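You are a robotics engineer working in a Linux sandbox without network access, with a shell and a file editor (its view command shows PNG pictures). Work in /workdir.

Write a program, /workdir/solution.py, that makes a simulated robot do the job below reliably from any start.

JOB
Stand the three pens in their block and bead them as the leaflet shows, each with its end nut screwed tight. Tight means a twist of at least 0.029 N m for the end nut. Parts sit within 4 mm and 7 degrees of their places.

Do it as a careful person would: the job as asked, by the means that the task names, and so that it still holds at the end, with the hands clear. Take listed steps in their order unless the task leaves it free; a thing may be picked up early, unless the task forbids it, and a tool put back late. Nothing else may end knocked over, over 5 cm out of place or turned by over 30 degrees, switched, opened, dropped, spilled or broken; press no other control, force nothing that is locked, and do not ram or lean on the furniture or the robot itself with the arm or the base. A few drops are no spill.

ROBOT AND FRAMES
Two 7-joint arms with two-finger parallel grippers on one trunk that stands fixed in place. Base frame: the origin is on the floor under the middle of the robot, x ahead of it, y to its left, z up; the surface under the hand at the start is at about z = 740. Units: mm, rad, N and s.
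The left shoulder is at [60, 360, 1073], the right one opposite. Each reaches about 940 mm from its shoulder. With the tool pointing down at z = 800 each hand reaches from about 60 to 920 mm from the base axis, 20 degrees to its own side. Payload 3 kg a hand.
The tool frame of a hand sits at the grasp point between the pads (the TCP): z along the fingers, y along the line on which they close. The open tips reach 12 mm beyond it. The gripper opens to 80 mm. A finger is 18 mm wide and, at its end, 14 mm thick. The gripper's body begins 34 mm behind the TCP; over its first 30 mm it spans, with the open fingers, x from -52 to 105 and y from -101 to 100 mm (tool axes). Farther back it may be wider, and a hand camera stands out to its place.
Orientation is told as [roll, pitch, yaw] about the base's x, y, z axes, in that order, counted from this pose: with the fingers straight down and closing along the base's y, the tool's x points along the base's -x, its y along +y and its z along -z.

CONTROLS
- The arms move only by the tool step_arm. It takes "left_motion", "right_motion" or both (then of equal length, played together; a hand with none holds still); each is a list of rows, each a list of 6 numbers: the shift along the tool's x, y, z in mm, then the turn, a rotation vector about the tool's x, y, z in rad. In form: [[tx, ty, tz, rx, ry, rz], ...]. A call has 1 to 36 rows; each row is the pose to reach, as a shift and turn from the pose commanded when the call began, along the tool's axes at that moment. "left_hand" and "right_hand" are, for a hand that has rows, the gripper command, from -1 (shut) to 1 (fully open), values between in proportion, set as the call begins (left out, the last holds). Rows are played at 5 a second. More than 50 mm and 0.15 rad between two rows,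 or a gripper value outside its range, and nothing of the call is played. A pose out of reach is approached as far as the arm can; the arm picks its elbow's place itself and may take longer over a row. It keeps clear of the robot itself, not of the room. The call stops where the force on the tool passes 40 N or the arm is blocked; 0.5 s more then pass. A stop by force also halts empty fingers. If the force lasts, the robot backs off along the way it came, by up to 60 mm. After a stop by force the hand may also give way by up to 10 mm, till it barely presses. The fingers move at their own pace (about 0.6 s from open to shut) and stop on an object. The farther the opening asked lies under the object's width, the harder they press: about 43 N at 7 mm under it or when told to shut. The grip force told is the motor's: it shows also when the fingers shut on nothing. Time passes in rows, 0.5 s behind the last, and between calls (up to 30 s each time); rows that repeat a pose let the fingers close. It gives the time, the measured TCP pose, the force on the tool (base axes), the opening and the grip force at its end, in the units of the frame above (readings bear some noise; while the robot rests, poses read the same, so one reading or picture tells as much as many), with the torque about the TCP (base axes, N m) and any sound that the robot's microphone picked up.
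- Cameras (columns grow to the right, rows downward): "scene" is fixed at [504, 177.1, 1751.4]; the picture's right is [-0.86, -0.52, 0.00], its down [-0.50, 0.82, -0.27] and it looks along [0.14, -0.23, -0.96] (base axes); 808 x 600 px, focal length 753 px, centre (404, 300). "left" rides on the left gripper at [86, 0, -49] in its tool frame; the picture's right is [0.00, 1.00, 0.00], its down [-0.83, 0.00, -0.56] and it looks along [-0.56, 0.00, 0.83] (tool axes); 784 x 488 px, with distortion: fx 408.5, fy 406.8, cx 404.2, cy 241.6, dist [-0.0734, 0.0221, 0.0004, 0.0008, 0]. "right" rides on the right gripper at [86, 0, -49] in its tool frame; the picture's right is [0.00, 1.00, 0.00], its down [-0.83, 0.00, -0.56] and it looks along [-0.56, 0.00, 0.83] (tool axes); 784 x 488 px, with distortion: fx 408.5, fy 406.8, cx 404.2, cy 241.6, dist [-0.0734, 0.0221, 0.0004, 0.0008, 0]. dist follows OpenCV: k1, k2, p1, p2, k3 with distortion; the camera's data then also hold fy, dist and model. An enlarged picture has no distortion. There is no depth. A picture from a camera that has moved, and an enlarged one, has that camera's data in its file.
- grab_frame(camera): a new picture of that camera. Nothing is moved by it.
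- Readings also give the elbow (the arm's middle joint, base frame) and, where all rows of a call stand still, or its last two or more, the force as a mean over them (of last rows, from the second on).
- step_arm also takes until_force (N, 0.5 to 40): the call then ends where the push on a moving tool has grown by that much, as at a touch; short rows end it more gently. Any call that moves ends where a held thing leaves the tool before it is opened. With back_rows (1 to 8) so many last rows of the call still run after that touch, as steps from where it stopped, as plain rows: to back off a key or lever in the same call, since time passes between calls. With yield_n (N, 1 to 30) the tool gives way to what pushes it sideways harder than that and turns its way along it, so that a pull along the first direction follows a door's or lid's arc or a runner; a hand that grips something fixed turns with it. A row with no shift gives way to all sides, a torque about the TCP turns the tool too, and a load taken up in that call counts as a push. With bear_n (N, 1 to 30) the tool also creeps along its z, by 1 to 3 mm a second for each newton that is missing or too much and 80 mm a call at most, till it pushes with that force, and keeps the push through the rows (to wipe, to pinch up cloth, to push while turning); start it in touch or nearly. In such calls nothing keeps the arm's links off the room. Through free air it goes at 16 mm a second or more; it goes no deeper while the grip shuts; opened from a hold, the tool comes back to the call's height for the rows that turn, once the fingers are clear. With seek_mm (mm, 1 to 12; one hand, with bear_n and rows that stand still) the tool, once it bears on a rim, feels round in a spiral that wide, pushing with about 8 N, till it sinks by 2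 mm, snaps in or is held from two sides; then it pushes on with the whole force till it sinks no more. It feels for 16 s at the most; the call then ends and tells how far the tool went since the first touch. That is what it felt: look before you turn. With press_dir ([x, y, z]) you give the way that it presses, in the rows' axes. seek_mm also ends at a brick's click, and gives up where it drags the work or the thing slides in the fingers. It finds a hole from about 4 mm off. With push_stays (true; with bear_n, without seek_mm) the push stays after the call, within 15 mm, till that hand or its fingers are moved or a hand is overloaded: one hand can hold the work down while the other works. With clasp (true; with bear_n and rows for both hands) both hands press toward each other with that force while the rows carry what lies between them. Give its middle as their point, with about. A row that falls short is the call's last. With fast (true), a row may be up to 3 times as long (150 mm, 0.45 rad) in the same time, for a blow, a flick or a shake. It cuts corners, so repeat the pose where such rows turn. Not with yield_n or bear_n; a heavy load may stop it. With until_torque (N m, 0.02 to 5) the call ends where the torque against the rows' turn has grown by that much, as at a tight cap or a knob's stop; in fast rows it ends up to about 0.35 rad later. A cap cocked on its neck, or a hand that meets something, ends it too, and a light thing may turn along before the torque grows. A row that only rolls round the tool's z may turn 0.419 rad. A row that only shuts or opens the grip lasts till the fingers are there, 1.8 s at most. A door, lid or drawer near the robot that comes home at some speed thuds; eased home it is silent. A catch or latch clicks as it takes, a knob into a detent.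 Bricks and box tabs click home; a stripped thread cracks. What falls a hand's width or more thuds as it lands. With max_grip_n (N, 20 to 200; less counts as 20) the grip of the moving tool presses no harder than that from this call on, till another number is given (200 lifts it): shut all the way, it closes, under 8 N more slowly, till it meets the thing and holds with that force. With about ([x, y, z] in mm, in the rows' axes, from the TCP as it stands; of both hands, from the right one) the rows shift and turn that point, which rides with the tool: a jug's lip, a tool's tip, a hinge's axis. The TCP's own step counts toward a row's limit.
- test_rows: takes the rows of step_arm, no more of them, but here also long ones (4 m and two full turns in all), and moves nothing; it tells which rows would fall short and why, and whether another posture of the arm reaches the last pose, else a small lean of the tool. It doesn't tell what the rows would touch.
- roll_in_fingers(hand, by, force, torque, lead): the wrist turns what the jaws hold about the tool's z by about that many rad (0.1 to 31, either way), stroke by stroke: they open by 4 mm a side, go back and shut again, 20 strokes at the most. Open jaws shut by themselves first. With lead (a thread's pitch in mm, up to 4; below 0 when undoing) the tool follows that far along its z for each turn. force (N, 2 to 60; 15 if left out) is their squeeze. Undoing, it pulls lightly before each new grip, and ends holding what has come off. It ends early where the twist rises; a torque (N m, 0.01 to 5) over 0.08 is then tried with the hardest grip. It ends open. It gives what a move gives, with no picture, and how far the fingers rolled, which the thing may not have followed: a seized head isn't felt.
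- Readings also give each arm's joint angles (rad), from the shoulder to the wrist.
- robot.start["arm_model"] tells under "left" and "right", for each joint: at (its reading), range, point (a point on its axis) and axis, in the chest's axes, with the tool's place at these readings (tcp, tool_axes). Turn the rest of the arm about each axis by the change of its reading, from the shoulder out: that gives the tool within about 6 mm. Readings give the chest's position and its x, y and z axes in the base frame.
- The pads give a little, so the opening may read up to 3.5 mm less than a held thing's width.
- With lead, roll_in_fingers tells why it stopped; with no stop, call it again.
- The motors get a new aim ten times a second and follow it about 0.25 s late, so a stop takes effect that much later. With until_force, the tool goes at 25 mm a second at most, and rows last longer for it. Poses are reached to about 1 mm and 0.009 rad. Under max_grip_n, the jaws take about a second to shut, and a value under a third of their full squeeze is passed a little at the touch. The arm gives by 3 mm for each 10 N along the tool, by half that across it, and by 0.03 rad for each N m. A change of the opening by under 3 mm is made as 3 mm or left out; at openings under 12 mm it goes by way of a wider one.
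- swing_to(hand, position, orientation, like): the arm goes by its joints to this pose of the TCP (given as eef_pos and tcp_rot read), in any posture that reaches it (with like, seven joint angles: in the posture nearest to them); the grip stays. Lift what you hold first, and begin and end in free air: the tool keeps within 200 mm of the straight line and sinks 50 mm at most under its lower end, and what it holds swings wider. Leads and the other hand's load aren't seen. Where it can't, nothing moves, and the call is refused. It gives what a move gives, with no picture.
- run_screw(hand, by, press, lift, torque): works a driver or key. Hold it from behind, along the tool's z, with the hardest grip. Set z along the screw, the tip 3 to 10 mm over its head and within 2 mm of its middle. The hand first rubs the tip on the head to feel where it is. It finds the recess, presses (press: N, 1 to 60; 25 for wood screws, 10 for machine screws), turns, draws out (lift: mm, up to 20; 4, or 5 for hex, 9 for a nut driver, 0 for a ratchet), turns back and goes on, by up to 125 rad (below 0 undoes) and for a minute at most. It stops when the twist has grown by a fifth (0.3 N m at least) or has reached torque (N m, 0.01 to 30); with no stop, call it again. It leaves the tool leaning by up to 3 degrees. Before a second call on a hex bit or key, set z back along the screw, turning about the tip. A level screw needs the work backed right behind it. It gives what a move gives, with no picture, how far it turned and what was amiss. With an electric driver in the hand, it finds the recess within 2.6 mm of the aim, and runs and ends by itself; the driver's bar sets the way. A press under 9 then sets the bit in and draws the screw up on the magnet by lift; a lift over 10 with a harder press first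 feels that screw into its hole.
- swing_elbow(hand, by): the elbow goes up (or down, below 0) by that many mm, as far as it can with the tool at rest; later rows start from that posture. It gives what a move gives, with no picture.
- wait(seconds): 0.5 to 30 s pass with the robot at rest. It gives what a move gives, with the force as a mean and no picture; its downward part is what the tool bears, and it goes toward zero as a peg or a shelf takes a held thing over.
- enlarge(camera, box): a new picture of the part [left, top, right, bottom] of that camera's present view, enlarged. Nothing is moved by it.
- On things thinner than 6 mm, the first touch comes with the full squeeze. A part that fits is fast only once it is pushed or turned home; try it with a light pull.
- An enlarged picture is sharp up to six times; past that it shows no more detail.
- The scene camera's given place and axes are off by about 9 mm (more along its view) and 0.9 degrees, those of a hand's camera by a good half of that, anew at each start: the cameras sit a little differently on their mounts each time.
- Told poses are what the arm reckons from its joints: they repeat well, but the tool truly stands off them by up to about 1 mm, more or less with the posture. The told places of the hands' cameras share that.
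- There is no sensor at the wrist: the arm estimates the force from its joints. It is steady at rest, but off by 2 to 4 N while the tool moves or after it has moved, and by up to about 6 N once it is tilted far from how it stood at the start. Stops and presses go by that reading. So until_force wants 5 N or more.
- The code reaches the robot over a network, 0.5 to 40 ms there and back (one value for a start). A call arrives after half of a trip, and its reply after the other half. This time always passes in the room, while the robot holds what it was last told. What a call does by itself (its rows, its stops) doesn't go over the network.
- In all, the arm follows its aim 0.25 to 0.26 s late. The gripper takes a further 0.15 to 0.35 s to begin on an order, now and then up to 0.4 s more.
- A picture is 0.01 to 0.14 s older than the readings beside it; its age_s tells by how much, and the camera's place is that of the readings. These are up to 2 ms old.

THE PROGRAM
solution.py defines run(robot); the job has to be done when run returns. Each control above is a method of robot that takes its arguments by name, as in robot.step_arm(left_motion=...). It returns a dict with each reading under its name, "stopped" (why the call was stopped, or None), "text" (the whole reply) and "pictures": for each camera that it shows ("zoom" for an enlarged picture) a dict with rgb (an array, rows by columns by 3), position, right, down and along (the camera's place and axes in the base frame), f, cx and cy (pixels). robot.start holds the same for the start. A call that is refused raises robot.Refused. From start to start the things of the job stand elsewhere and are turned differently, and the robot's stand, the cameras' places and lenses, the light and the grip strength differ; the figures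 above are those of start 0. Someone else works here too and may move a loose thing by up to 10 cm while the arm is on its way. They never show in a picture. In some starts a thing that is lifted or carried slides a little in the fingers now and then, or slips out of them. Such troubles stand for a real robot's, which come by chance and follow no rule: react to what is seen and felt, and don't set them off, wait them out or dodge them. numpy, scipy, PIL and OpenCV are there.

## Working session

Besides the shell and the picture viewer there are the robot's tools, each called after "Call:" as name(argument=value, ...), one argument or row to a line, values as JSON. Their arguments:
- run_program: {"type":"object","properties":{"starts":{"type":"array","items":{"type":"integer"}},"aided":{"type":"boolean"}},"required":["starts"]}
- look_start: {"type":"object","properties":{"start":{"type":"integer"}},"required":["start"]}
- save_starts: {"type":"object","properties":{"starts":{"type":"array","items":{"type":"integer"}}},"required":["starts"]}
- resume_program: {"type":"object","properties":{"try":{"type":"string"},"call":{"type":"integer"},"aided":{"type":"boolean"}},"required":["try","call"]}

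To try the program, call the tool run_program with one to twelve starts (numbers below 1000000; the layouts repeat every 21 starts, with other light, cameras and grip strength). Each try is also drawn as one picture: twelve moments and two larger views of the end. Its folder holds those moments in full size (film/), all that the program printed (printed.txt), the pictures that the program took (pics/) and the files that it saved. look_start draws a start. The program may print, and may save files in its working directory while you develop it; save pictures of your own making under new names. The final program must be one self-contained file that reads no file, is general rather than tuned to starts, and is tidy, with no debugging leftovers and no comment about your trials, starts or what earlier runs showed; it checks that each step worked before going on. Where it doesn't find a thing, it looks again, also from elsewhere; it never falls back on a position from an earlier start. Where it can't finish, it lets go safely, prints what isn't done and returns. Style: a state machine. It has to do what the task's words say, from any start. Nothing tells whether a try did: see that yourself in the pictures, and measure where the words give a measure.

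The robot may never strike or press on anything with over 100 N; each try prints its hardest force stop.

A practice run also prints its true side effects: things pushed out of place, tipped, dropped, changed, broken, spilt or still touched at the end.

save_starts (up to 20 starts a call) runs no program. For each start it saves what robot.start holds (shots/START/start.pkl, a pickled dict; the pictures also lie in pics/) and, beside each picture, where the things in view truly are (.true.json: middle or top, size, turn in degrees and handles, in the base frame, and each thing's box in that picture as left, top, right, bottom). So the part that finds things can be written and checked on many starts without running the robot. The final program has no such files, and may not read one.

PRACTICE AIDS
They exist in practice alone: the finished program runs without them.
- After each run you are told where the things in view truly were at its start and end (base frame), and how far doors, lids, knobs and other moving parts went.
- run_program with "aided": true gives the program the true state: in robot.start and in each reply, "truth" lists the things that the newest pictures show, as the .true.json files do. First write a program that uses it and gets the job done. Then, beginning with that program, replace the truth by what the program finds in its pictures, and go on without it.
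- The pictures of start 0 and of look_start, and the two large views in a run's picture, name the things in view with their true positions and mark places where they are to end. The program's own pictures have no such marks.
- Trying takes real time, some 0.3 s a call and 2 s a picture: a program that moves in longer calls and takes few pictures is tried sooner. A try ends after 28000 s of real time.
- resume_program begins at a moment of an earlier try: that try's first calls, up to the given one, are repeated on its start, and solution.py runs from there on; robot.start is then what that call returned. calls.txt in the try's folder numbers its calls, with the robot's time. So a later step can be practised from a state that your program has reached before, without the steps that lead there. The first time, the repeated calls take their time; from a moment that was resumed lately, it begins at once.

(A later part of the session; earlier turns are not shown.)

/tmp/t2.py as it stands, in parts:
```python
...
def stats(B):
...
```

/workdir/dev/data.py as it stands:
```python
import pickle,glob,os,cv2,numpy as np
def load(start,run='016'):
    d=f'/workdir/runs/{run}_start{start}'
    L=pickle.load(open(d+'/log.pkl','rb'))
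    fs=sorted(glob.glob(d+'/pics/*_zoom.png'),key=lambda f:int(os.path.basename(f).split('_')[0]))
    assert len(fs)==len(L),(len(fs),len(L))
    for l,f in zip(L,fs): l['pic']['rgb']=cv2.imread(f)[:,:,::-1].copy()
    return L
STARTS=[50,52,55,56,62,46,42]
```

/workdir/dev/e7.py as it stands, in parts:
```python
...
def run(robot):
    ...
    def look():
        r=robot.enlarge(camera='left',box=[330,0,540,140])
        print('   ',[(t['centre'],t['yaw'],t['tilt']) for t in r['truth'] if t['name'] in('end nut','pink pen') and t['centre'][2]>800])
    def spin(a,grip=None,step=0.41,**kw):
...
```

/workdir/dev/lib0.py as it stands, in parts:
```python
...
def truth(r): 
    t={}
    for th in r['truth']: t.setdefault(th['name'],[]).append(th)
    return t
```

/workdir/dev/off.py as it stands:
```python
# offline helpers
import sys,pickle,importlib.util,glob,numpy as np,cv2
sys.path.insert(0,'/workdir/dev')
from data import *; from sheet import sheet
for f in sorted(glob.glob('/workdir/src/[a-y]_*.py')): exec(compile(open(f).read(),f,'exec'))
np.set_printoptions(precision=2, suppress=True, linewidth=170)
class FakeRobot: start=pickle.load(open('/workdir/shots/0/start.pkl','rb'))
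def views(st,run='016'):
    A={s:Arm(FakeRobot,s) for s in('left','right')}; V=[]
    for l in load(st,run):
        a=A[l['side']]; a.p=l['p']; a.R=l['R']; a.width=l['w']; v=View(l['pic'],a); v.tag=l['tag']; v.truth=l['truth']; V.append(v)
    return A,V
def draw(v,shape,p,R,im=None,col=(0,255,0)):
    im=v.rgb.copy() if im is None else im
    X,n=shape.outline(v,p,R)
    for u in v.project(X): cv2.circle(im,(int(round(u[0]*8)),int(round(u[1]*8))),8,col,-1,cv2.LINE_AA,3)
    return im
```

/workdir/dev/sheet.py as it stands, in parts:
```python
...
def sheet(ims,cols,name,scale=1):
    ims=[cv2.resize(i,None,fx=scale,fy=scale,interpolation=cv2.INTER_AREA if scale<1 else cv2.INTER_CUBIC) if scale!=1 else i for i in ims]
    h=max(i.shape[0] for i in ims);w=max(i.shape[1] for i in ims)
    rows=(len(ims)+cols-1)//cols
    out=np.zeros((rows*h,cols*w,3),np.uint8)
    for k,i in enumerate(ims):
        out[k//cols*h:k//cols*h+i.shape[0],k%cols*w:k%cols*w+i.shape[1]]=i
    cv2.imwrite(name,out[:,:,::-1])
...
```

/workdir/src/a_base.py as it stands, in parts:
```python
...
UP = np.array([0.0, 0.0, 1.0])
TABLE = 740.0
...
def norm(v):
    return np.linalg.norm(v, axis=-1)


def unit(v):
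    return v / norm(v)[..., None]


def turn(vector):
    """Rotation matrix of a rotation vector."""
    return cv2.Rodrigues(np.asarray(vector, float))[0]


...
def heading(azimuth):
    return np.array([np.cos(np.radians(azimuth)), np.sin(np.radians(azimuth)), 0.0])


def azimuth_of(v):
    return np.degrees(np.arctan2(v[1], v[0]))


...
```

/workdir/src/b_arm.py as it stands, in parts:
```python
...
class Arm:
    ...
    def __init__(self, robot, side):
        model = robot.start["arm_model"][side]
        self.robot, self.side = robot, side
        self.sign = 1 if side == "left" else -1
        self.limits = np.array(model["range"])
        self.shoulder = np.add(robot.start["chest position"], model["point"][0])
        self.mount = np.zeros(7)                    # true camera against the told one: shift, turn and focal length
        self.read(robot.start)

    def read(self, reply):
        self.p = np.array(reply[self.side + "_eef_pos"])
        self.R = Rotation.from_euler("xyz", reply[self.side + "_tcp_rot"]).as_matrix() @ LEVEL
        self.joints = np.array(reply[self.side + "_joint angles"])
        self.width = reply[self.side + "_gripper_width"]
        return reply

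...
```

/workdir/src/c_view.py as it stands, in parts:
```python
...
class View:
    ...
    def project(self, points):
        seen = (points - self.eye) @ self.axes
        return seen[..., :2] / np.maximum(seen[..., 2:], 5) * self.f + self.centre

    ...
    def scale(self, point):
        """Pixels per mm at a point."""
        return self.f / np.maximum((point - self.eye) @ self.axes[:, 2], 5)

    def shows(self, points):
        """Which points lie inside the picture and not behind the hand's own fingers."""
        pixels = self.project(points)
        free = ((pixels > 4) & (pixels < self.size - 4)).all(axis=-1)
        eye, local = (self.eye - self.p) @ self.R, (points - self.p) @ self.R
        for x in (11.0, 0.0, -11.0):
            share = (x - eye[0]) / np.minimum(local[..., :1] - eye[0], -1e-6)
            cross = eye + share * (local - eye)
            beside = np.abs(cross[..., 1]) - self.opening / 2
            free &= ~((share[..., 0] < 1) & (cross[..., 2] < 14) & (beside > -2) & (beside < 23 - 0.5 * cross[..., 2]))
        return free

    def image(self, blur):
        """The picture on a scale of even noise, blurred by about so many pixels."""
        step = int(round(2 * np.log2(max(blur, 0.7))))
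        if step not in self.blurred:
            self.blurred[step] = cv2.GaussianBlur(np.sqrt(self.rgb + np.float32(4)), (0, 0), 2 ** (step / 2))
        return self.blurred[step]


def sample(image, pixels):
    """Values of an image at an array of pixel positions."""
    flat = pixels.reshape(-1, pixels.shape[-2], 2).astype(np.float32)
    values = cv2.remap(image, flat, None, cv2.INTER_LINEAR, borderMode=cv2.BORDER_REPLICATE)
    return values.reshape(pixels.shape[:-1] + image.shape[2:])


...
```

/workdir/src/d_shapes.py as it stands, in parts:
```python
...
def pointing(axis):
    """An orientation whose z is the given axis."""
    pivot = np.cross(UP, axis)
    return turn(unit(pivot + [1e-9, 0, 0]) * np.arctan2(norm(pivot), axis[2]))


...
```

```bash
cd /workdir; cat > src/e_survey.py <<'EOF'


# ------------------------------------------------------------------------------------- the table from above

CELL = 2.0
GRID = np.stack(np.meshgrid(np.arange(480, 1060, CELL), np.arange(-600, 600, CELL), indexing="ij"), axis=-1)
TABLE_COLOUR = np.array([126.0, 141.0, 155.0])
COLOURS = {                                         # ranges of hue, saturation and value under even light
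    "red": (345, 12, 0.5, 1, 40, 999), "orange": (13, 36, 0.62, 1, 105, 999), "yellow": (42, 70, 0.55, 1, 60, 999),
    "green": (90, 160, 0.3, 1, 30, 999), "teal": (165, 198, 0.45, 1, 40, 999), "blue": (205, 238, 0.48, 1, 50, 999),
    "purple": (242, 295, 0.3, 1, 35, 999), "pink": (305, 352, 0.22, 0.62, 70, 999), "black": (0, 360, 0, 0.5, 0, 55),
    "white": (0, 360, 0, 0.16, 135, 999), "steel": (0, 360, 0, 0.13, 85, 999),
    "dark wood": (0, 45, 0.2, 0.62, 30, 112), "light wood": (22, 48, 0.25, 0.62, 95, 999),
    "table": (185, 225, 0.09, 0.33, 60, 185),
}


def balance(views):
    """Gains for red, green and blue that give the table its usual colour."""
    points = np.insert(GRID[60:200:6, 120:480:6], 2, TABLE, axis=-1)
    seen = np.vstack([sample(view.rgb, view.project(points))[view.shows(points)] for view in views]).astype(float)
    blueness = (seen[:, 2] - seen[:, 0]) / (seen.sum(axis=1) + 1)
    return TABLE_COLOUR / np.median(seen[np.abs(blueness - np.percentile(blueness, 70)) < 0.03], axis=0)


def coloured(view, points, colour):
    """Which points show in a colour."""
    rgb = sample(view.rgb, view.project(points)) * view.arm.gains
    hsv = cv2.cvtColor(rgb.reshape(-1, 1, 3).astype(np.float32), cv2.COLOR_RGB2HSV).reshape(rgb.shape)
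    first, last, *bounds = COLOURS[colour]
    within = (hsv[..., 1:] >= bounds[::2]) & (hsv[..., 1:] <= bounds[1::2])
    return within.all(axis=-1) & ((hsv[..., 0] - first) % 360 <= (last - first) % 360.001)


def cell_of(point):
    return tuple(np.clip(np.round((point[:2] - GRID[0, 0]) / CELL).astype(int), 0, np.array(GRID.shape[:2]) - 1))


def widened(mask, by):
    return cv2.distanceTransform((~mask).astype(np.uint8), cv2.DIST_L2, 5) * CELL <= by


class Chart:
    """Several views, laid over each other on a level grid."""

    def __init__(self, views):
        self.views, self.shown = views, {}

    def share(self, colour, z):
        """Per cell at a height, the share of the views that show it in the colour."""
        points = np.insert(GRID, 2, z, axis=-1).astype(np.float32)
        if z not in self.shown:
            self.shown[z] = [view.shows(points) for view in self.views]
        votes = [coloured(view, points, colour) & shown for view, shown in zip(self.views, self.shown[z])]
        return (np.sum(votes, axis=0) / np.maximum(np.sum(self.shown[z], axis=0), 1)).astype(np.float32)


def find_bar(share, length, width, rim, step=5):
    """Centre, azimuth and score of the best rectangle with none of the colour in a rim around it."""
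    reach = int((np.hypot(length, width) / 2 + rim) / CELL) + 1
    offsets = np.stack(np.mgrid[-reach:reach + 1, -reach:reach + 1], axis=-1) * CELL
    best = (None, 0.0, -np.inf)
    for azimuth in range(-90, 90, step):
        outside = (np.abs(offsets @ turn(UP * np.radians(azimuth))[:2, :2]) - [length / 2, width / 2]).max(axis=-1)
        inner, outer = outside < 0, (outside > CELL) & (outside < CELL + rim)
        scores = cv2.filter2D(share, -1, inner / inner.sum() - outer / outer.sum(), borderType=cv2.BORDER_CONSTANT)
        if scores.max() > best[2]:
            best = (GRID.reshape(-1, 2)[scores.argmax()], azimuth, scores.max())
    return best


def find_spots(share, radius, least):
    """Centres of the patches of about a radius, the clearest first."""
    reach = int(2.4 * radius / CELL) + 1
    distance = np.hypot(*np.mgrid[-reach:reach + 1, -reach:reach + 1]) * CELL
    inner, outer = distance < radius, (distance > 1.8 * radius) & (distance < 2.4 * radius)
    scores = cv2.filter2D(share, -1, inner / inner.sum() - 1.5 * outer / outer.sum())
    spots = []
    while scores.max() > least and len(spots) < 8:
        spots.append((GRID.reshape(-1, 2)[scores.argmax()], scores.max()))
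        scores[norm(GRID - spots[-1][0]) < 16] = 0
    return spots
EOF
cat > /tmp/t7.py <<'EOF'
import sys; sys.path.insert(0,'/workdir/dev')
from off import *
import time
M=pickle.load(open('/workdir/dev/mounts2.pkl','rb')); ims=[]
for st in STARTS:
    A,V=views(st); S=[v for v in V if v.tag=='survey']; T=V[-1].truth
    for s in A:
        A[s].mount=M[st,s]; A[s].gains=balance([v for v in S if v.arm is A[s]])
    if st==46: A['right'].mount=np.array([1.22,-3.89,-4.29,.010,-.001,-.001,0])
    print(st,A['left'].gains,A['right'].gains, len(S))
    C=Chart(S); t0=time.time()
    X=np.insert(GRID,2,740,axis=-1)
    o=np.sum([sample(v.rgb,v.project(X))*v.arm.gains*v.shows(X)[...,None] for v in S],0)/np.maximum(np.sum([v.shows(X) for v in S],0),1)[...,None]
    m=np.dstack([C.share('dark wood',780),C.share('light wood',748),C.share('table',740)])*255
    m2=np.dstack([C.share('white',740),C.share('steel',753),C.share('black',759)])*255
    ims+=[np.clip(i,0,255).astype(np.uint8)[::-1,::-1] for i in (o,m,m2)]
    print(time.time()-t0)
sheet(ims[:12],3,'/workdir/view/a.png',1)
sheet(ims[12:],3,'/workdir/view/b.png',1)
EOF
python3 /tmp/t7.py
```

```text
50 [0.85 0.88 0.9 ] [0.86 0.88 0.88] 6
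4.435150146484375
52 [0.95 0.98 1.03] [0.95 0.98 1.02] 6
4.427340507507324
55 [0.86 0.85 0.86] [0.95 0.97 0.99] 6
3.631845712661743
56 [0.84 0.87 0.93] [0.7  0.74 0.79] 6
3.930100202560425
62 [0.95 0.93 0.96] [0.88 0.87 0.9 ] 6
4.1993727684021
46 [0.86 0.88 0.91] [0.93 0.94 0.97] 6
4.397216796875
42 [0.94 0.99 1.09] [0.91 0.93 0.98] 6
4.498859167098999
```

View /workdir/view/a.png

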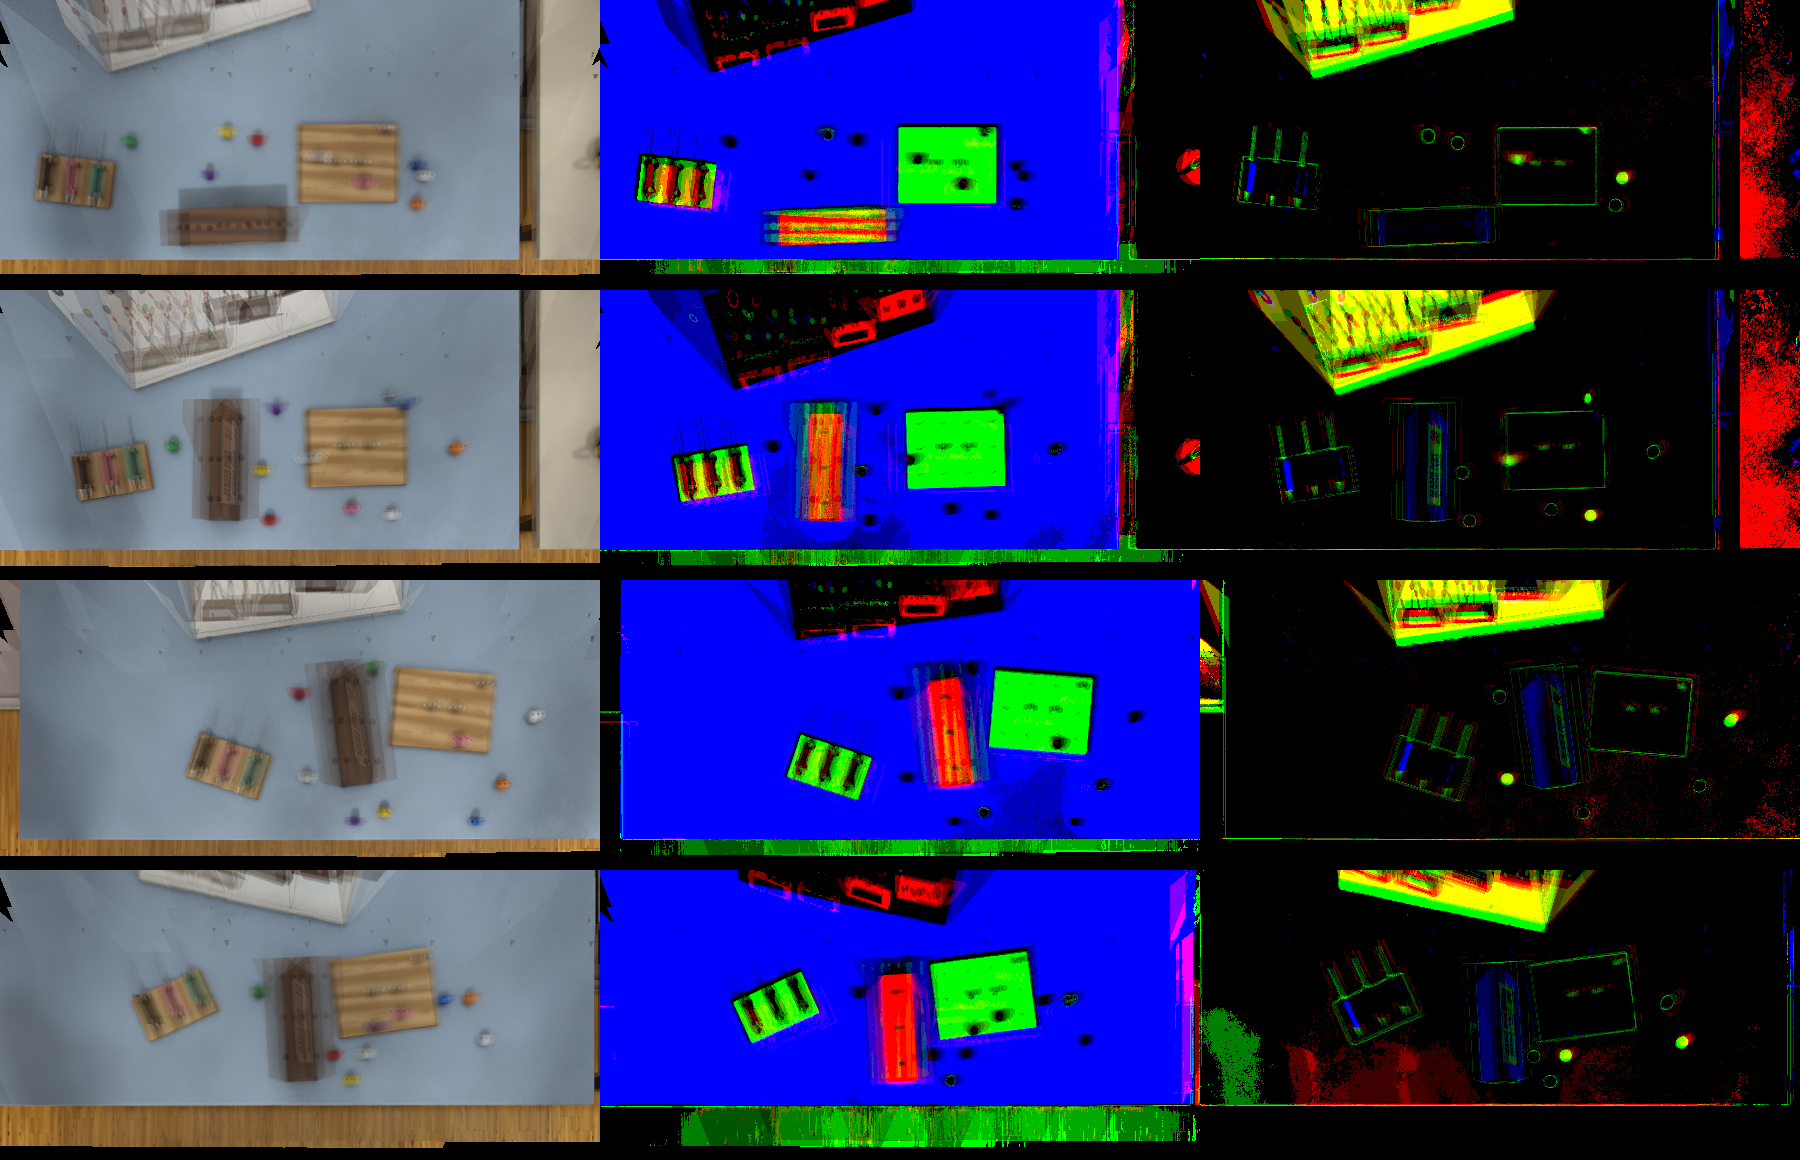

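```bash
cd /workdir; python3 - <<'EOF'
import re
s=open('src/e_survey.py').read()
a=s.index('def coloured'); b=s.index('def cell_of')
s=s[:a]+'''def coloured(rgb, colour):
    """Which pixels of a balanced picture have a colour."""
    hsv = cv2.cvtColor(rgb.reshape(-1, 1, 3).astype(np.float32), cv2.COLOR_RGB2HSV).reshape(rgb.shape)
    first, last, dullest, purest, darkest, brightest = COLOURS[colour]
    hue = (hsv[..., 0] - first) % 360 <= (last - first) % 360.001
    return hue & (hsv[..., 1] >= dullest) & (hsv[..., 1] <= purest) & (hsv[..., 2] >= darkest) & (hsv[..., 2] <= brightest)


'''+s[b:]
a=s.index('class Chart'); b=s.index('def find_bar')
s=s[:a]+'''class Chart:
    """Several views laid over each other on a level grid at some height; the nearer ones count more."""

    def __init__(self, views, z):
        points = np.insert(GRID, 2, z, axis=-1)
        self.layers = [view.colours(points) for view in views]
        weights = np.float32([view.shows(points) * (300 / norm(points - view.eye)) ** 4 for view in views])
        self.weights = weights / (weights.sum(axis=0) + 1e-6)

    def share(self, colour):
        """Per cell, the share of the views that show it in a colour."""
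        return sum(weight * coloured(layer, colour) for weight, layer in zip(self.weights, self.layers))

    def oddness(self):
        """Per cell, how much its colour differs from that of its surroundings."""
        rgb = np.uint8(np.clip(sum(w[..., None] * layer for w, layer in zip(self.weights, self.layers)), 0, 255))
        change = np.float32(rgb) - cv2.medianBlur(rgb, 19)
        tinge = change - change.sum(axis=-1, keepdims=True) * rgb / (rgb.sum(axis=-1, keepdims=True) + 1)
        return np.float32(np.tanh(norm(tinge) / 20 + norm(change) / 200))


'''+s[b:]
open('src/e_survey.py','w').write(s)
s=open('src/c_view.py').read()
s=s.replace('''    def image(self, blur):''','''    def colours(self, points):
        """The balanced colours in which points show."""
        return sample(self.rgb, self.project(points)) * np.float32(self.arm.gains)

    def image(self, blur):''')
open('src/c_view.py','w').write(s)
s=open('src/b_arm.py').read()
s=s.replace('''        self.read(robot.start)
''','''        self.gains = np.ones(3)                     # its camera's colour balance
        self.read(robot.start)
''',1)
open('src/b_arm.py','w').write(s)
EOF
cat > /tmp/t7.py <<'EOF'
import sys; sys.path.insert(0,'/workdir/dev')
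from off import *
import time
M=pickle.load(open('/workdir/dev/mounts2.pkl','rb')); ims=[]
for st in STARTS:
    A,V=views(st); S=[v for v in V if v.tag=='survey']; T=V[-1].truth
    for s in A: A[s].gains=balance([v for v in S if v.arm is A[s]])
    t0=time.time()
    b=find_bar(Chart(S,772).share('dark wood'),210,64,20); t=T['pen block']; out='%d block %s %.0f %.2f'%(st,b[0]-t['centre'][:2],(b[1]-t['yaw']+90)%180-90,b[2])
    b=find_bar(Chart(S,748).share('light wood'),196,152,20); print(out,'board',b)
    for s in A: A[s].mount=M[st,s]
    if st==46: A['right'].mount=np.array([1.22,-3.89,-4.29,.010,-.001,-.001,0])
    C=Chart(S,754); out=''
    for c in ('pink','teal','black'):
        b=find_bar(C.share(c),62,11,12); t=T[c+' pen']; az=t['yaw']+90; d=turn(UP*np.radians(-az))[:2,:2]@(b[0]-t['centre'][:2])
        out+=' %s %s %.0f %.2f'%(c,d.round(0),(b[1]-az+90)%180-90,b[2])
    print(out); out=''
    for c in 'red orange yellow green blue purple pink white'.split():
        sp=find_spots(C.share(c),8,0.15); tr=[np.array(t['centre'][:2]) for k,t in T.items() if k.startswith(c) and 'bead' in k]
        out+=' '+c[:3]+':'+','.join('%.2f/%.0f'%(s,min(norm(p-q) for q in tr)) for p,s in sp[:4])
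    print(out)
    o=C.oddness(); tr={k:np.array(t['centre'][:2]) for k,t in T.items()}
    m=np.ones(o.shape,bool)
    for k,q in tr.items():
        if 'bead' in k: m&=norm(GRID-q)>17
    sp=find_spots(o*m,6,0.05)
    print('  odd',[('%.2f'%s,)+min((round(norm(p-q)),k) for k,q in tr.items()) for p,s in sp], round(time.time()-t0,1))
    rgb=np.uint8(np.clip(sum(w[..., None] * layer for w, layer in zip(C.weights, C.layers)), 0, 255))
    ims+=[rgb[::-1,::-1][40:,100:], np.uint8(np.dstack([o,o,o])*255)[::-1,::-1][40:,100:]]
sheet(ims[:12],4,'/workdir/view/a.png',1)
EOF
python3 /tmp/t7.py
```

```text
50 block [0. 0.] -3 0.75 board (array([728., -98.]), -90, np.float32(0.9160859))
 pink [-23.   4.] 2 0.85 teal [-23.   3.] 2 0.72 black [-22.   2.] 2 0.87
 red:1.00/5 ora:0.90/1,0.75/815,0.47/783,0.42/382 yel:0.94/4,0.40/745,0.32/731 gre:0.99/1 blu:0.97/0 pur:0.99/1 pin:0.94/1,0.70/577,0.67/574,0.45/575 whi:0.94/2,0.87/2,0.46/119,0.39/284
  odd [('0.68', 407, 'white round bead'), ('0.65', 246, 'black pen'), ('0.61', 301, 'black pen'), ('0.59', 107, 'pen block'), ('0.55', 452, 'blue barrel bead'), ('0.51', 267, 'orange round bead'), ('0.51', 223, 'orange round bead'), ('0.50', 107, 'pen block')] 11.9
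52 block [5. 1.] 1 0.73 board (array([ 740., -120.]), -90, np.float32(0.89232373))
 pink [-23.   1.] 1 0.80 teal [-24.   1.] 0 0.71 black [-23.   1.] 1 0.89
 red:1.00/2,0.17/455 ora:0.92/0,0.60/901,0.57/798,0.52/870 yel:0.95/2,0.40/664,0.27/677,0.21/379 gre:0.97/3,0.25/269,0.17/266 blu:0.83/3 pur:0.95/1 pin:0.98/1,0.62/490,0.61/475,0.45/481 whi:1.00/3,0.81/1,0.42/293,0.41/267
  odd [('0.62', 267, 'green round bead'), ('0.62', 334, 'black pen'), ('0.61', 361, 'orange round bead'), ('0.60', 358, 'orange round bead'), ('0.57', 266, 'teal pen'), ('0.56', 57, 'red diamond bead'), ('0.52', 226, 'orange round bead'), ('0.52', 263, 'purple barrel bead')] 11.4
55 block [6. 3.] -2 0.73 board (array([ 794., -282.]), 85, np.float32(0.9437078))
 pink [-25.   1.] -2 0.68 teal [-24.   1.] -2 0.65 black [-23.   1.] -2 0.73
 red:0.99/5 ora:0.93/2,0.53/185,0.47/195,0.44/216 yel:0.94/2 gre:0.83/1 blu:0.84/3 pur:0.99/1 pin:0.96/3,0.54/465,0.51/447,0.37/457 whi:0.94/2,0.93/3,0.53/367,0.51/603
  odd [('0.70', 450, 'black pen'), ('0.67', 231, 'white round bead'), ('0.63', 508, 'black pen'), ('0.60', 265, 'white round bead'), ('0.59', 458, 'black pen'), ('0.47', 64, 'yellow round bead'), ('0.42', 205, 'black pen'), ('0.42', 130, 'green round bead')] 12.8
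56 block [1. 3.] -3 0.76 board (array([ 800., -166.]), -85, np.float32(0.8463456))
 pink [-19.  -1.] 1 0.68 teal [-18.  -1.] 1 0.58 black [-21.   0.] 1 0.68
 red:1.00/3 ora:0.80/4,0.74/293,0.65/304,0.64/317 yel:0.90/1 gre:0.98/2 blu:0.89/4 pur:0.83/1 pin:0.93/2,0.54/440,0.52/459,0.33/449 whi:0.96/1,0.94/4,0.47/528,0.45/465
  odd [('0.73', 316, 'black pen'), ('0.70', 310, 'orange round bead'), ('0.58', 321, 'black pen'), ('0.53', 106, 'pen block'), ('0.48', 117, 'green round bead'), ('0.47', 57, 'red diamond bead'), ('0.47', 196, 'teal pen'), ('0.46', 220, 'teal pen')] 10.3
62 block [1. 1.] -2 0.76 board (array([ 732., -194.]), -90, np.float32(0.9471583))
 pink [-19.   2.] -1 0.71 teal [-21.   1.] -1 0.66 black [-20.   2.] -1 0.79
 red:1.00/2 ora:0.92/1,0.51/919,0.38/223,0.38/888 yel:0.91/2 gre:0.97/2 blu:0.91/1 pur:0.98/2 pin:1.00/1,0.54/566,0.49/578,0.36/573 whi:0.96/2,0.85/1,0.55/352,0.48/289
  odd [('0.61', 235, 'black pen'), ('0.60', 384, 'blue barrel bead'), ('0.48', 2, 'nut1'), ('0.47', 231, 'black pen'), ('0.47', 203, 'orange round bead'), ('0.47', 140, 'teal pen'), ('0.46', 357, 'orange round bead'), ('0.45', 2, 'nut0')] 9.2
46 block [5. 3.] 2 0.89 board (array([ 786., -144.]), -90, np.float32(0.9004193))
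 pink [-21.   2.] -2 0.78 teal [-20.   2.] -2 0.66 black [-21.   2.] -2 0.83
 red:1.00/2 ora:0.92/2,0.59/915,0.48/851,0.47/875 yel:0.97/3 gre:0.97/3 blu:0.88/2 pur:0.99/1 pin:0.95/2,0.61/553,0.58/563,0.45/558 whi:0.94/2,0.92/1,0.49/150,0.49/151
  odd [('0.84', 204, 'black pen'), ('0.73', 385, 'orange round bead'), ('0.61', 182, 'yellow round bead'), ('0.54', 268, 'black pen'), ('0.50', 115, 'pen block'), ('0.50', 162, 'yellow round bead'), ('0.49', 110, 'pen block'), ('0.45', 279, 'orange round bead')] 9.3
42 block [3. 3.] 0 0.74 board (array([ 788., -248.]), 85, np.float32(0.97844344))
 pink [-24.   2.] -1 0.67 teal [-24.   1.] -1 0.65 black [-25.   2.] -1 0.72
 red:1.00/1,0.22/576,0.17/598 ora:0.92/4,0.47/483,0.45/482,0.42/865 yel:0.94/3 gre:0.95/2 blu:0.99/0 pur:0.96/3 pin:0.97/1,0.53/528,0.48/539,0.37/533 whi:0.95/1,0.94/2,0.59/114,0.52/431
  odd [('0.68', 364, 'black pen'), ('0.60', 363, 'black pen'), ('0.51', 297, 'nut2'), ('0.49', 105, 'pen block'), ('0.48', 74, 'white diamond bead'), ('0.48', 310, 'teal pen'), ('0.47', 311, 'teal pen'), ('0.46', 164, 'orange round bead')] 9.1
```

View /workdir/view/a.png

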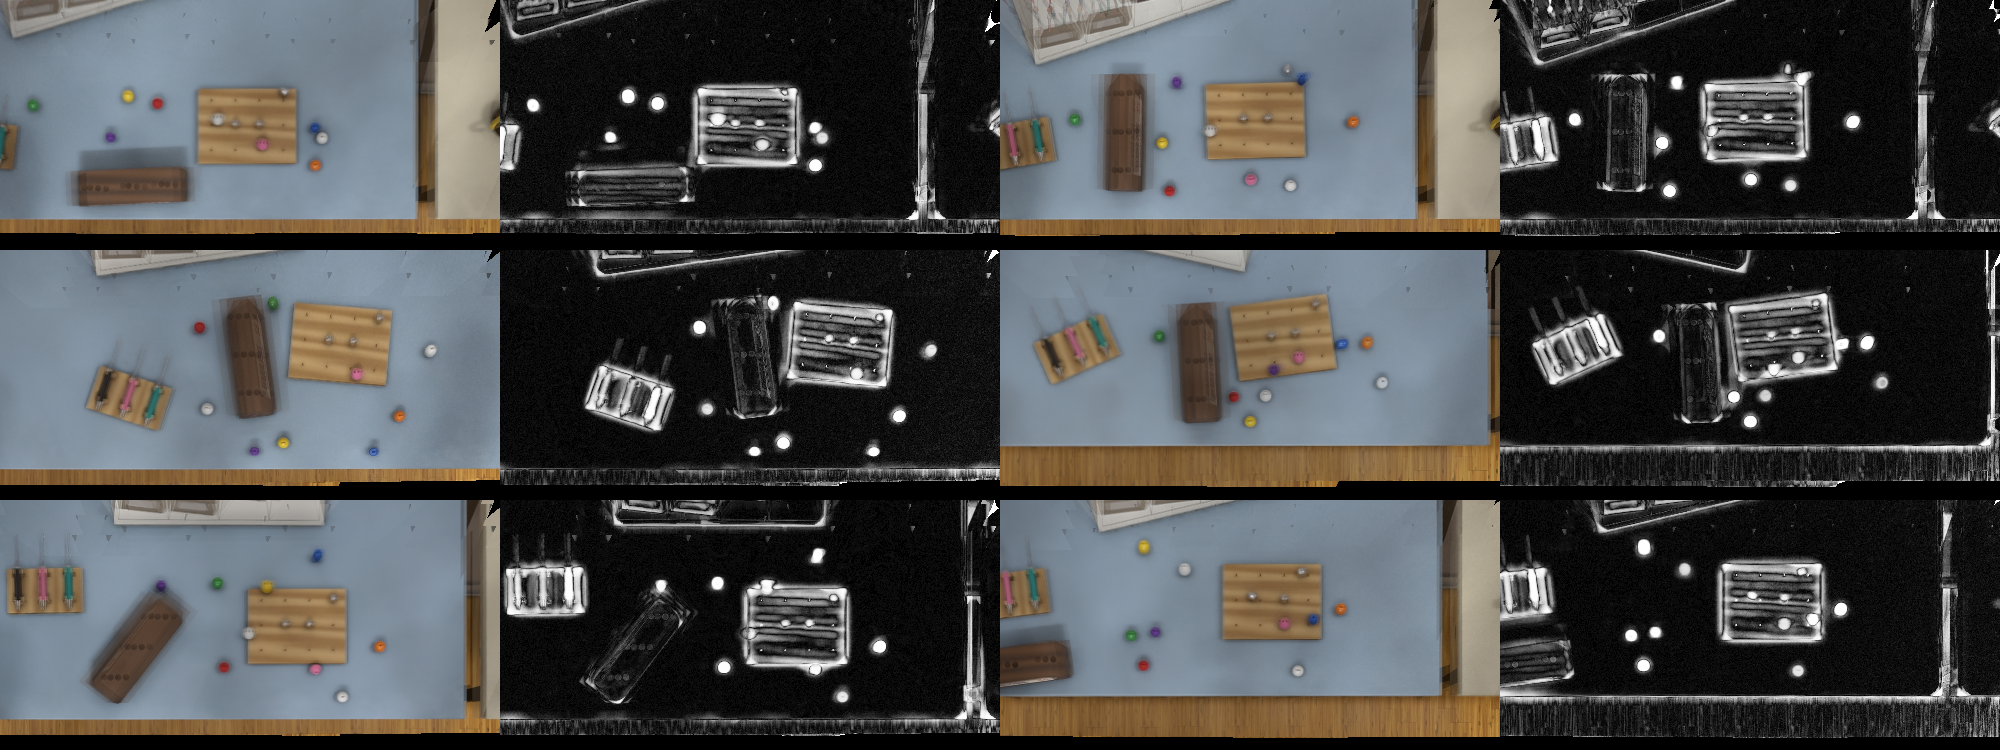

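```bash
cd /workdir; python3 - <<'EOF'
s=open('src/e_survey.py').read()
a=s.index('    def oddness'); b=s.index('def find_bar')
s=s[:a].rstrip()+'\n\n\n'+s[b:]
open('src/e_survey.py','w').write(s)
s=open('src/c_view.py').read()
s=s.replace("(cross[..., 2] < 14) & (beside > -2) & (beside < 23 - 0.5 * cross[..., 2])","(cross[..., 2] < 15) & (beside > -3) & (beside < 23 - 0.5 * cross[..., 2])")
open('src/c_view.py','w').write(s)
EOF
cat > /tmp/t7.py <<'EOF'
import sys; sys.path.insert(0,'/workdir/dev')
from off import *
import time
M=pickle.load(open('/workdir/dev/mounts2.pkl','rb')); ims=[]
COLOURS['wood']=(5,48,0.25,1,0,999)
for st in STARTS:
    A,V=views(st); S=[v for v in V if v.tag=='survey']; T=V[-1].truth
    for s in A: A[s].gains=balance([v for v in S if v.arm is A[s]])
    t0=time.time()
    for s in A: A[s].mount=M[st,s]
    if st==46: A['right'].mount=np.array([1.22,-3.89,-4.29,.010,-.001,-.001,0])
    C=Chart(S,754); t1=time.time()
    tb=C.share('table'); n,lab,stats,_=cv2.connectedComponentsWithStats(cv2.erode(np.uint8(tb>0.5),np.ones((5,5))))
    top=np.zeros(tb.shape,np.uint8); cv2.fillConvexPoly(top,cv2.convexHull(cv2.findNonZero(np.uint8(lab==1+stats[1:,4].argmax()))),1)
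    tr={k:np.array(t['centre'][:2]) for k,t in T.items()}
    m=(top>0)&(GRID[...,0]<900)
    for k,q in tr.items():
        if 'bead' in k: m&=norm(GRID-q)>15
        if k.endswith(' pen'): m&=norm(GRID-q)>80
    for nm,o in (('other',np.clip(1-tb-C.share('wood'),0,1)),('steel',C.share('steel'))):
        sp=find_spots(o*m,5,0.05)
        print(st,nm,' '.join('%.2f:%s'%(s,'%d%s'%min((round(norm(p-q)),k[:4]) for k,q in tr.items())) for p,s in sp), round(t1-t0,1))
        ims+=[np.uint8(np.dstack([o*m,o,o])*255)[::-1,::-1][40:,100:]]
sheet(ims[:12],4,'/workdir/view/a.png',1)
EOF
python3 /tmp/t7.py
```

```text
50 other 0.71:4nut2 0.61:2nut1 0.55:2nut0 0.32:107pen  0.28:57pen  0.27:43pen  0.27:108pen  0.26:70whit 0.4
50 steel 0.73:4nut2 0.45:2nut1 0.42:2nut0 0.23:25nut2 0.22:70whit 0.22:55pen  0.20:64pen  0.20:51pen  0.4
52 other 0.91:3nut2 0.57:4nut1 0.55:4nut0 0.52:159gree 0.41:59red  0.40:99red  0.37:79red  0.36:162purp 0.3
52 steel 0.87:1nut2 0.54:160gree 0.44:4nut1 0.43:164gree 0.39:2nut0 0.34:160purp 0.28:124teal 0.26:72pen  0.3
55 other 0.63:7nut2 0.63:5nut0 0.59:5nut1 0.52:70purp 0.47:69yell 0.38:62yell 0.29:25blue 0.27:63red  0.4
55 steel 0.55:9nut2 0.51:5nut0 0.47:5nut1 0.24:61pink 0.23:47nut2 0.22:33nut2 0.22:66pink 0.22:71nut2 0.4
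56 other 0.56:7nut2 0.55:308blac 0.54:5nut1 0.52:5nut0 0.40:98red  0.35:76red  0.28:47nut2 0.26:30nut2 0.3
56 steel 0.55:308blac 0.43:7nut2 0.39:5nut1 0.34:5nut0 0.30:337blac 0.25:347blac 0.23:321blac 0.22:30nut2 0.3
62 other 0.74:4nut2 0.66:2nut0 0.62:2nut1 0.25:106pen  0.23:29nut2 0.22:20yell 0.22:105pen  0.21:199pen  0.3
62 steel 0.63:4nut2 0.52:2nut0 0.44:2nut1 0.26:30nut2 0.20:23pink 0.20:83blac 0.19:84teal 0.19:57nut2 0.3
46 other 0.87:2nut1 0.85:2nut2 0.64:4nut0 0.60:43pen  0.59:42pen  0.58:31pen  0.53:80pen  0.51:69pen  0.3
46 steel 0.84:2nut2 0.81:3nut1 0.47:4nut0 0.44:43pen  0.41:34pen  0.35:73pen  0.32:31pen  0.22:38pen  0.3
42 other 0.81:2nut2 0.67:5nut0 0.67:5nut1 0.44:230whit 0.41:216whit 0.34:106pen  0.28:58oran 0.26:93whit 0.3
42 steel 0.83:2nut2 0.41:5nut1 0.40:5nut0 0.27:193blac 0.25:277blac 0.24:195blac 0.24:265blac 0.23:301blac 0.3
```

```bash
cd /workdir; cat > /tmp/t8.py <<'EOF'
import sys; sys.path.insert(0,'/workdir/dev')
from off import *
M=pickle.load(open('/workdir/dev/mounts2.pkl','rb')); ims=[]
for st in STARTS[:2]:
    A,V=views(st)
    for s in A: A[s].mount=M[st,s]
    for tag in ('pink pen','teal pen','black pen'):
        W=[v for v in V if v.tag==tag]; t=W[0].truth[tag]; a=heading(t['yaw']+90); tip=np.array(t['centre'])-74*a
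        p,R,sh=fit(SHAPES['pen'],W,tip,pointing(a),[3,3,2,.03,.03,.05],(3,2,1.2,.8))
        print(st,tag,p-tip,azimuth_of(R[:,2])-t['yaw']-90,R[2,2],sh,W[0].scale(tip))
        v=W[0]; a=R[:,2]; n=unit(np.cross(a,v.eye-p))
        s,u=np.meshgrid(np.arange(-5,155,1/11),np.arange(-8,8,1/11))
        im=sample(v.rgb,v.project(p+s[...,None]*a+u[...,None]*n)).copy()
        for k in range(0,151,10): cv2.line(im,((k+5)*11,0),((k+5)*11,12),(255,255,0),1); cv2.putText(im,str(k),((k+5)*11+2,12),0,.4,(255,255,0))
        for r in(-5.5,5.5): im[int((r+8)*11),::9]=(0,255,0)
        ims.append(im)
sheet(ims,1,'/workdir/view/a.png',1)
EOF
python3 /tmp/t8.py
```

```text
50 pink pen [ 0.98 -0.85  1.67] 0.25579851899404105 -0.0032576900350403427 0.7089783281733746 2.0111503599908276
50 teal pen [ 1.12 -0.5   0.9 ] 0.20651086999211543 0.006267077090620682 0.6149068322981367 2.018423890961484
50 black pen [ 0.48 -1.11  1.13] 0.3108372427824122 0.002880647322795086 0.7018633540372671 2.020820378387623
52 pink pen [ 0.86 -0.61  0.51] 0.6715445033009928 0.0009118685070155204 0.7305194805194806 2.0084094947124997
52 teal pen [-0.27  0.1   0.43] -0.24472370219409356 -0.0003910713584832245 0.6363636363636364 2.0091407006660416
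52 black pen [ 1.04 -1.28  0.31] 0.7453360755237384 0.007679916776517454 0.6339869281045751 1.9982330609148127
```

View /workdir/view/a.png

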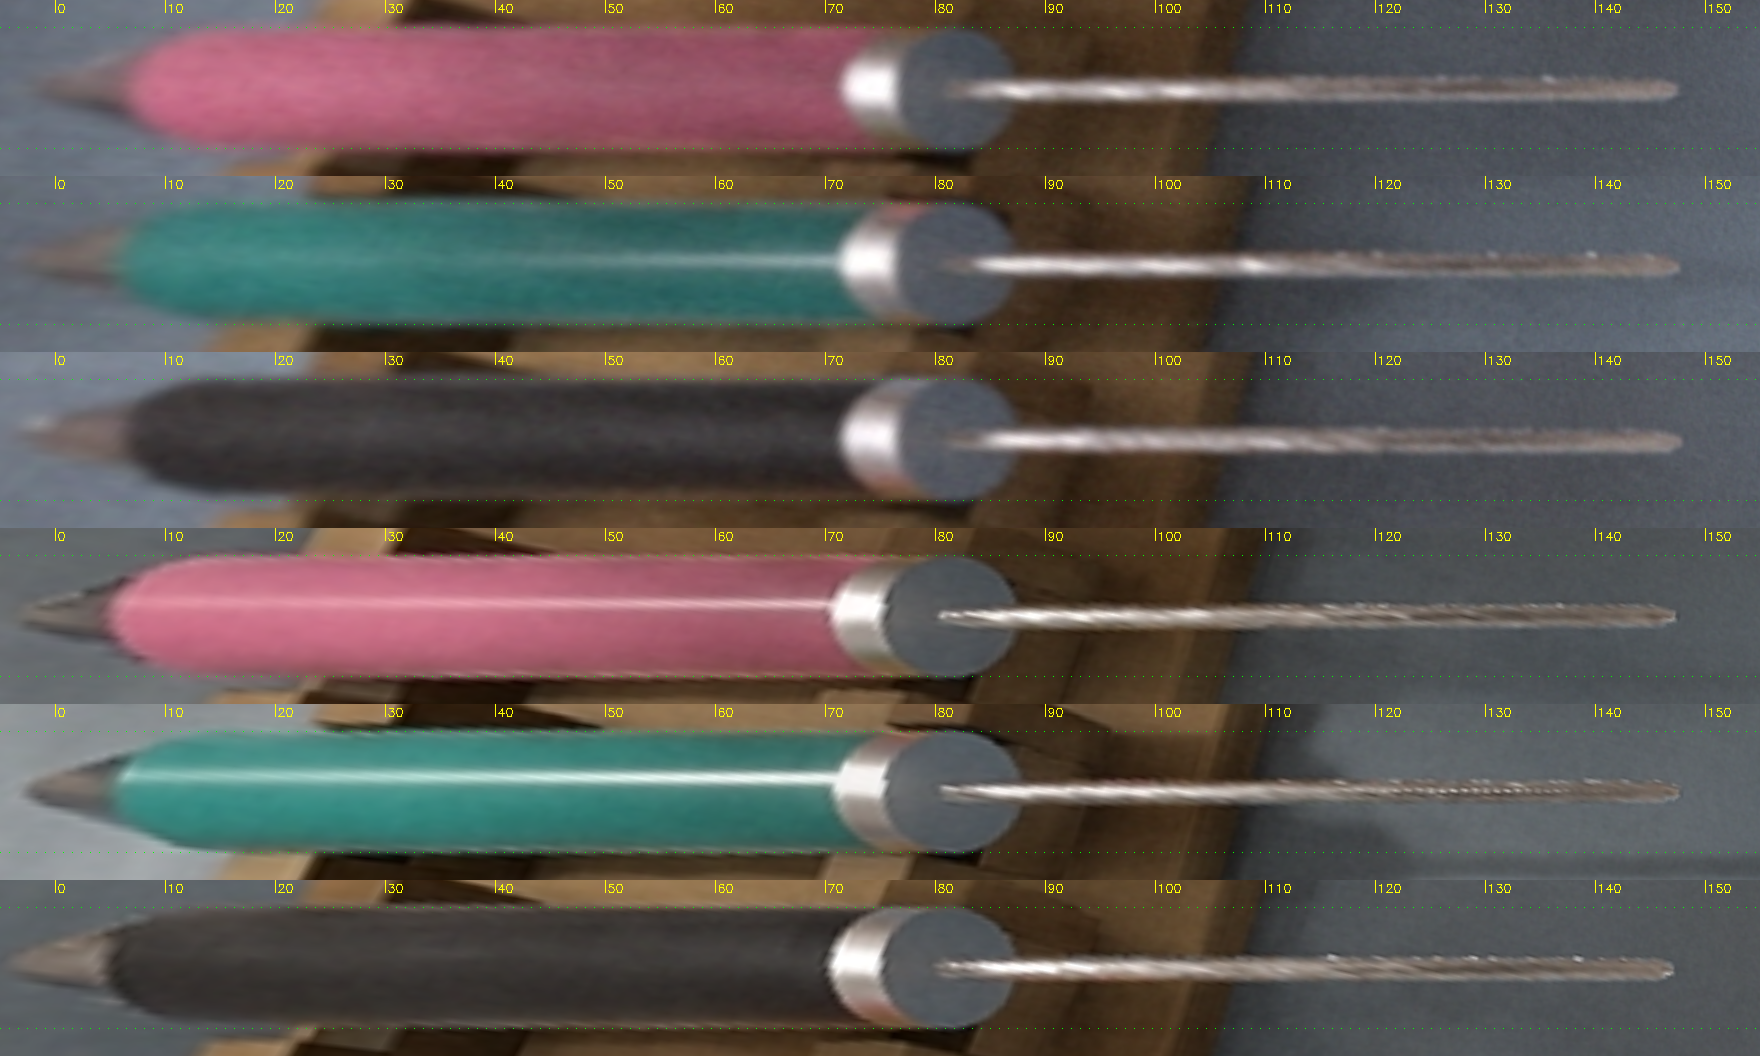

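```bash
cd /workdir; grep -l "0.41" dev/e*.py; cat dev/e6.py | cut -c1-220 | head -40; echo ----; cat dev/e7.py | cut -c1-220 | head -30; ls runs/013_start2; python3 -c "
import pickle;s=pickle.load(open('shots/0/start.pkl','rb'));print(s['arm_model']['left']['range'],s['arm_model']['right']['range'])"
```

```text
dev/e6.py
dev/e7.py
def txt(r): return [l for l in r['text'].split('\n') if not l.startswith(('left_','right_','time','chest','left joints','right joints'))]
def run(robot):
    A=Arm(robot,'right')
    def look():
        r=robot.enlarge(camera='scene',box=[300,180,450,300])
        print('   ',[(t['centre'],t['yaw'],t['tilt']) for t in r['truth'] if t['name'] in('end nut','pink pen') and t['centre'][2]>800])
    def spin(a,grip=None,step=0.41,**kw):
        n=int(np.ceil(abs(a)/step)); rows=[[0,0,0,0,0,a*k/n] for k in range(1,n+1)]
        y0=A.mR.copy(); t=time.time()
        r=robot.step_arm(right_motion=rows,**kw); A.take(r)
        print(f"spin {a:.2f} t={r['time']} real={time.time()-t:.0f} got {Rot.from_matrix(y0.T@A.mR).as_rotvec()[2]%(2*np.pi):.2f}",A.mp,A.f,r['right_torque'][2],A.q[6],A.w,[x[:90] for x in txt(r)]); return r
    def grip(w,**kw):
        r=robot.step_arm(right_motion=[[0]*6],right_hand=w/40-1,**kw); A.take(r)
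    r=robot.step_arm(right_motion=[[0,0,-2.5,0,0,0]]); A.take(r)
    spin(1.0,until_torque=0.04); grip(22); spin(-4.8); look()
    for k in range(10):
        grip(0,max_grip_n=20)
        r=spin(4.8,until_torque=0.04)
        if r['stopped']: break
        grip(22); spin(-4.8)
    look()
    for tq in (0.03,0.04,0.05,0.06,0.08,0.1,0.13,0.16,0.2):
        if A.q[6]>0.5:
            grip(22); spin(-3.5); grip(0)
        print(tq); r=spin(1.0,step=0.05,until_torque=tq); look()
----
def txt(r): return [l for l in r['text'].split('\n') if not l.startswith(('left_','right_','time','chest','left joints','right joints'))]
def run(robot):
    A=Arm(robot,'right')
    def look():
        r=robot.enlarge(camera='left',box=[330,0,540,140])
        print('   ',[(t['centre'],t['yaw'],t['tilt']) for t in r['truth'] if t['name'] in('end nut','pink pen') and t['centre'][2]>800])
    def spin(a,grip=None,step=0.41,**kw):
        n=int(np.ceil(abs(a)/step)); rows=[[0,0,0,0,0,a*k/n] for k in range(1,n+1)]
        y0=A.mR.copy(); t=time.time()
        r=robot.step_arm(right_motion=rows,**kw); A.take(r)
        if a>0: print(f"spin {a:.2f} t={r['time']} real={time.time()-t:.0f} got {Rot.from_matrix(y0.T@A.mR).as_rotvec()[2]%(2*np.pi):.2f}",A.mp,A.f,A.q[6],A.w,[x[:90] for x in txt(r)]); return r
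    def grip(w,**kw):
        r=robot.step_arm(right_motion=[[0]*6],right_hand=w/40-1,**kw); A.take(r)
    grip(22); spin(-3.1); look()
    for k in range(5):
        grip(0,max_grip_n=20); spin(4.8); grip(22); spin(-4.8 if k<4 else -3); look()
    for f,tq in ((15,0.04),(15,0.04),(15,0.04),(15,0.06),(15,0.08),(15,0.12),(15,0.18),(15,0.3)):
        t=time.time(); r=robot.roll_in_fingers(hand='right',by=6.3,force=f,torque=tq,lead=0.35); A.take(r)
        print(f,tq,r['time'],round(time.time()-t),A.mp,A.q[6],txt(r)); look()
        if 'crack' in r['text']: break
calls.txt
film
film.png
pics
printed.txt
solution.py
[[-2.86234, 2.86234], [-1.72788, 1.72788], [-2.86234, 2.86234], [0.10472, 3.03687], [-2.86234, 2.86234], [-0.57596, 3.12414], [-3.64774, 2.07694]] [[-2.86234, 2.86234], [-1.72788, 1.72788], [-2.86234, 2.86234], [0.10472, 3.03687], [-2.86234, 2.86234], [-0.57596, 3.12414], [-3.64774, 2.07694]]
```

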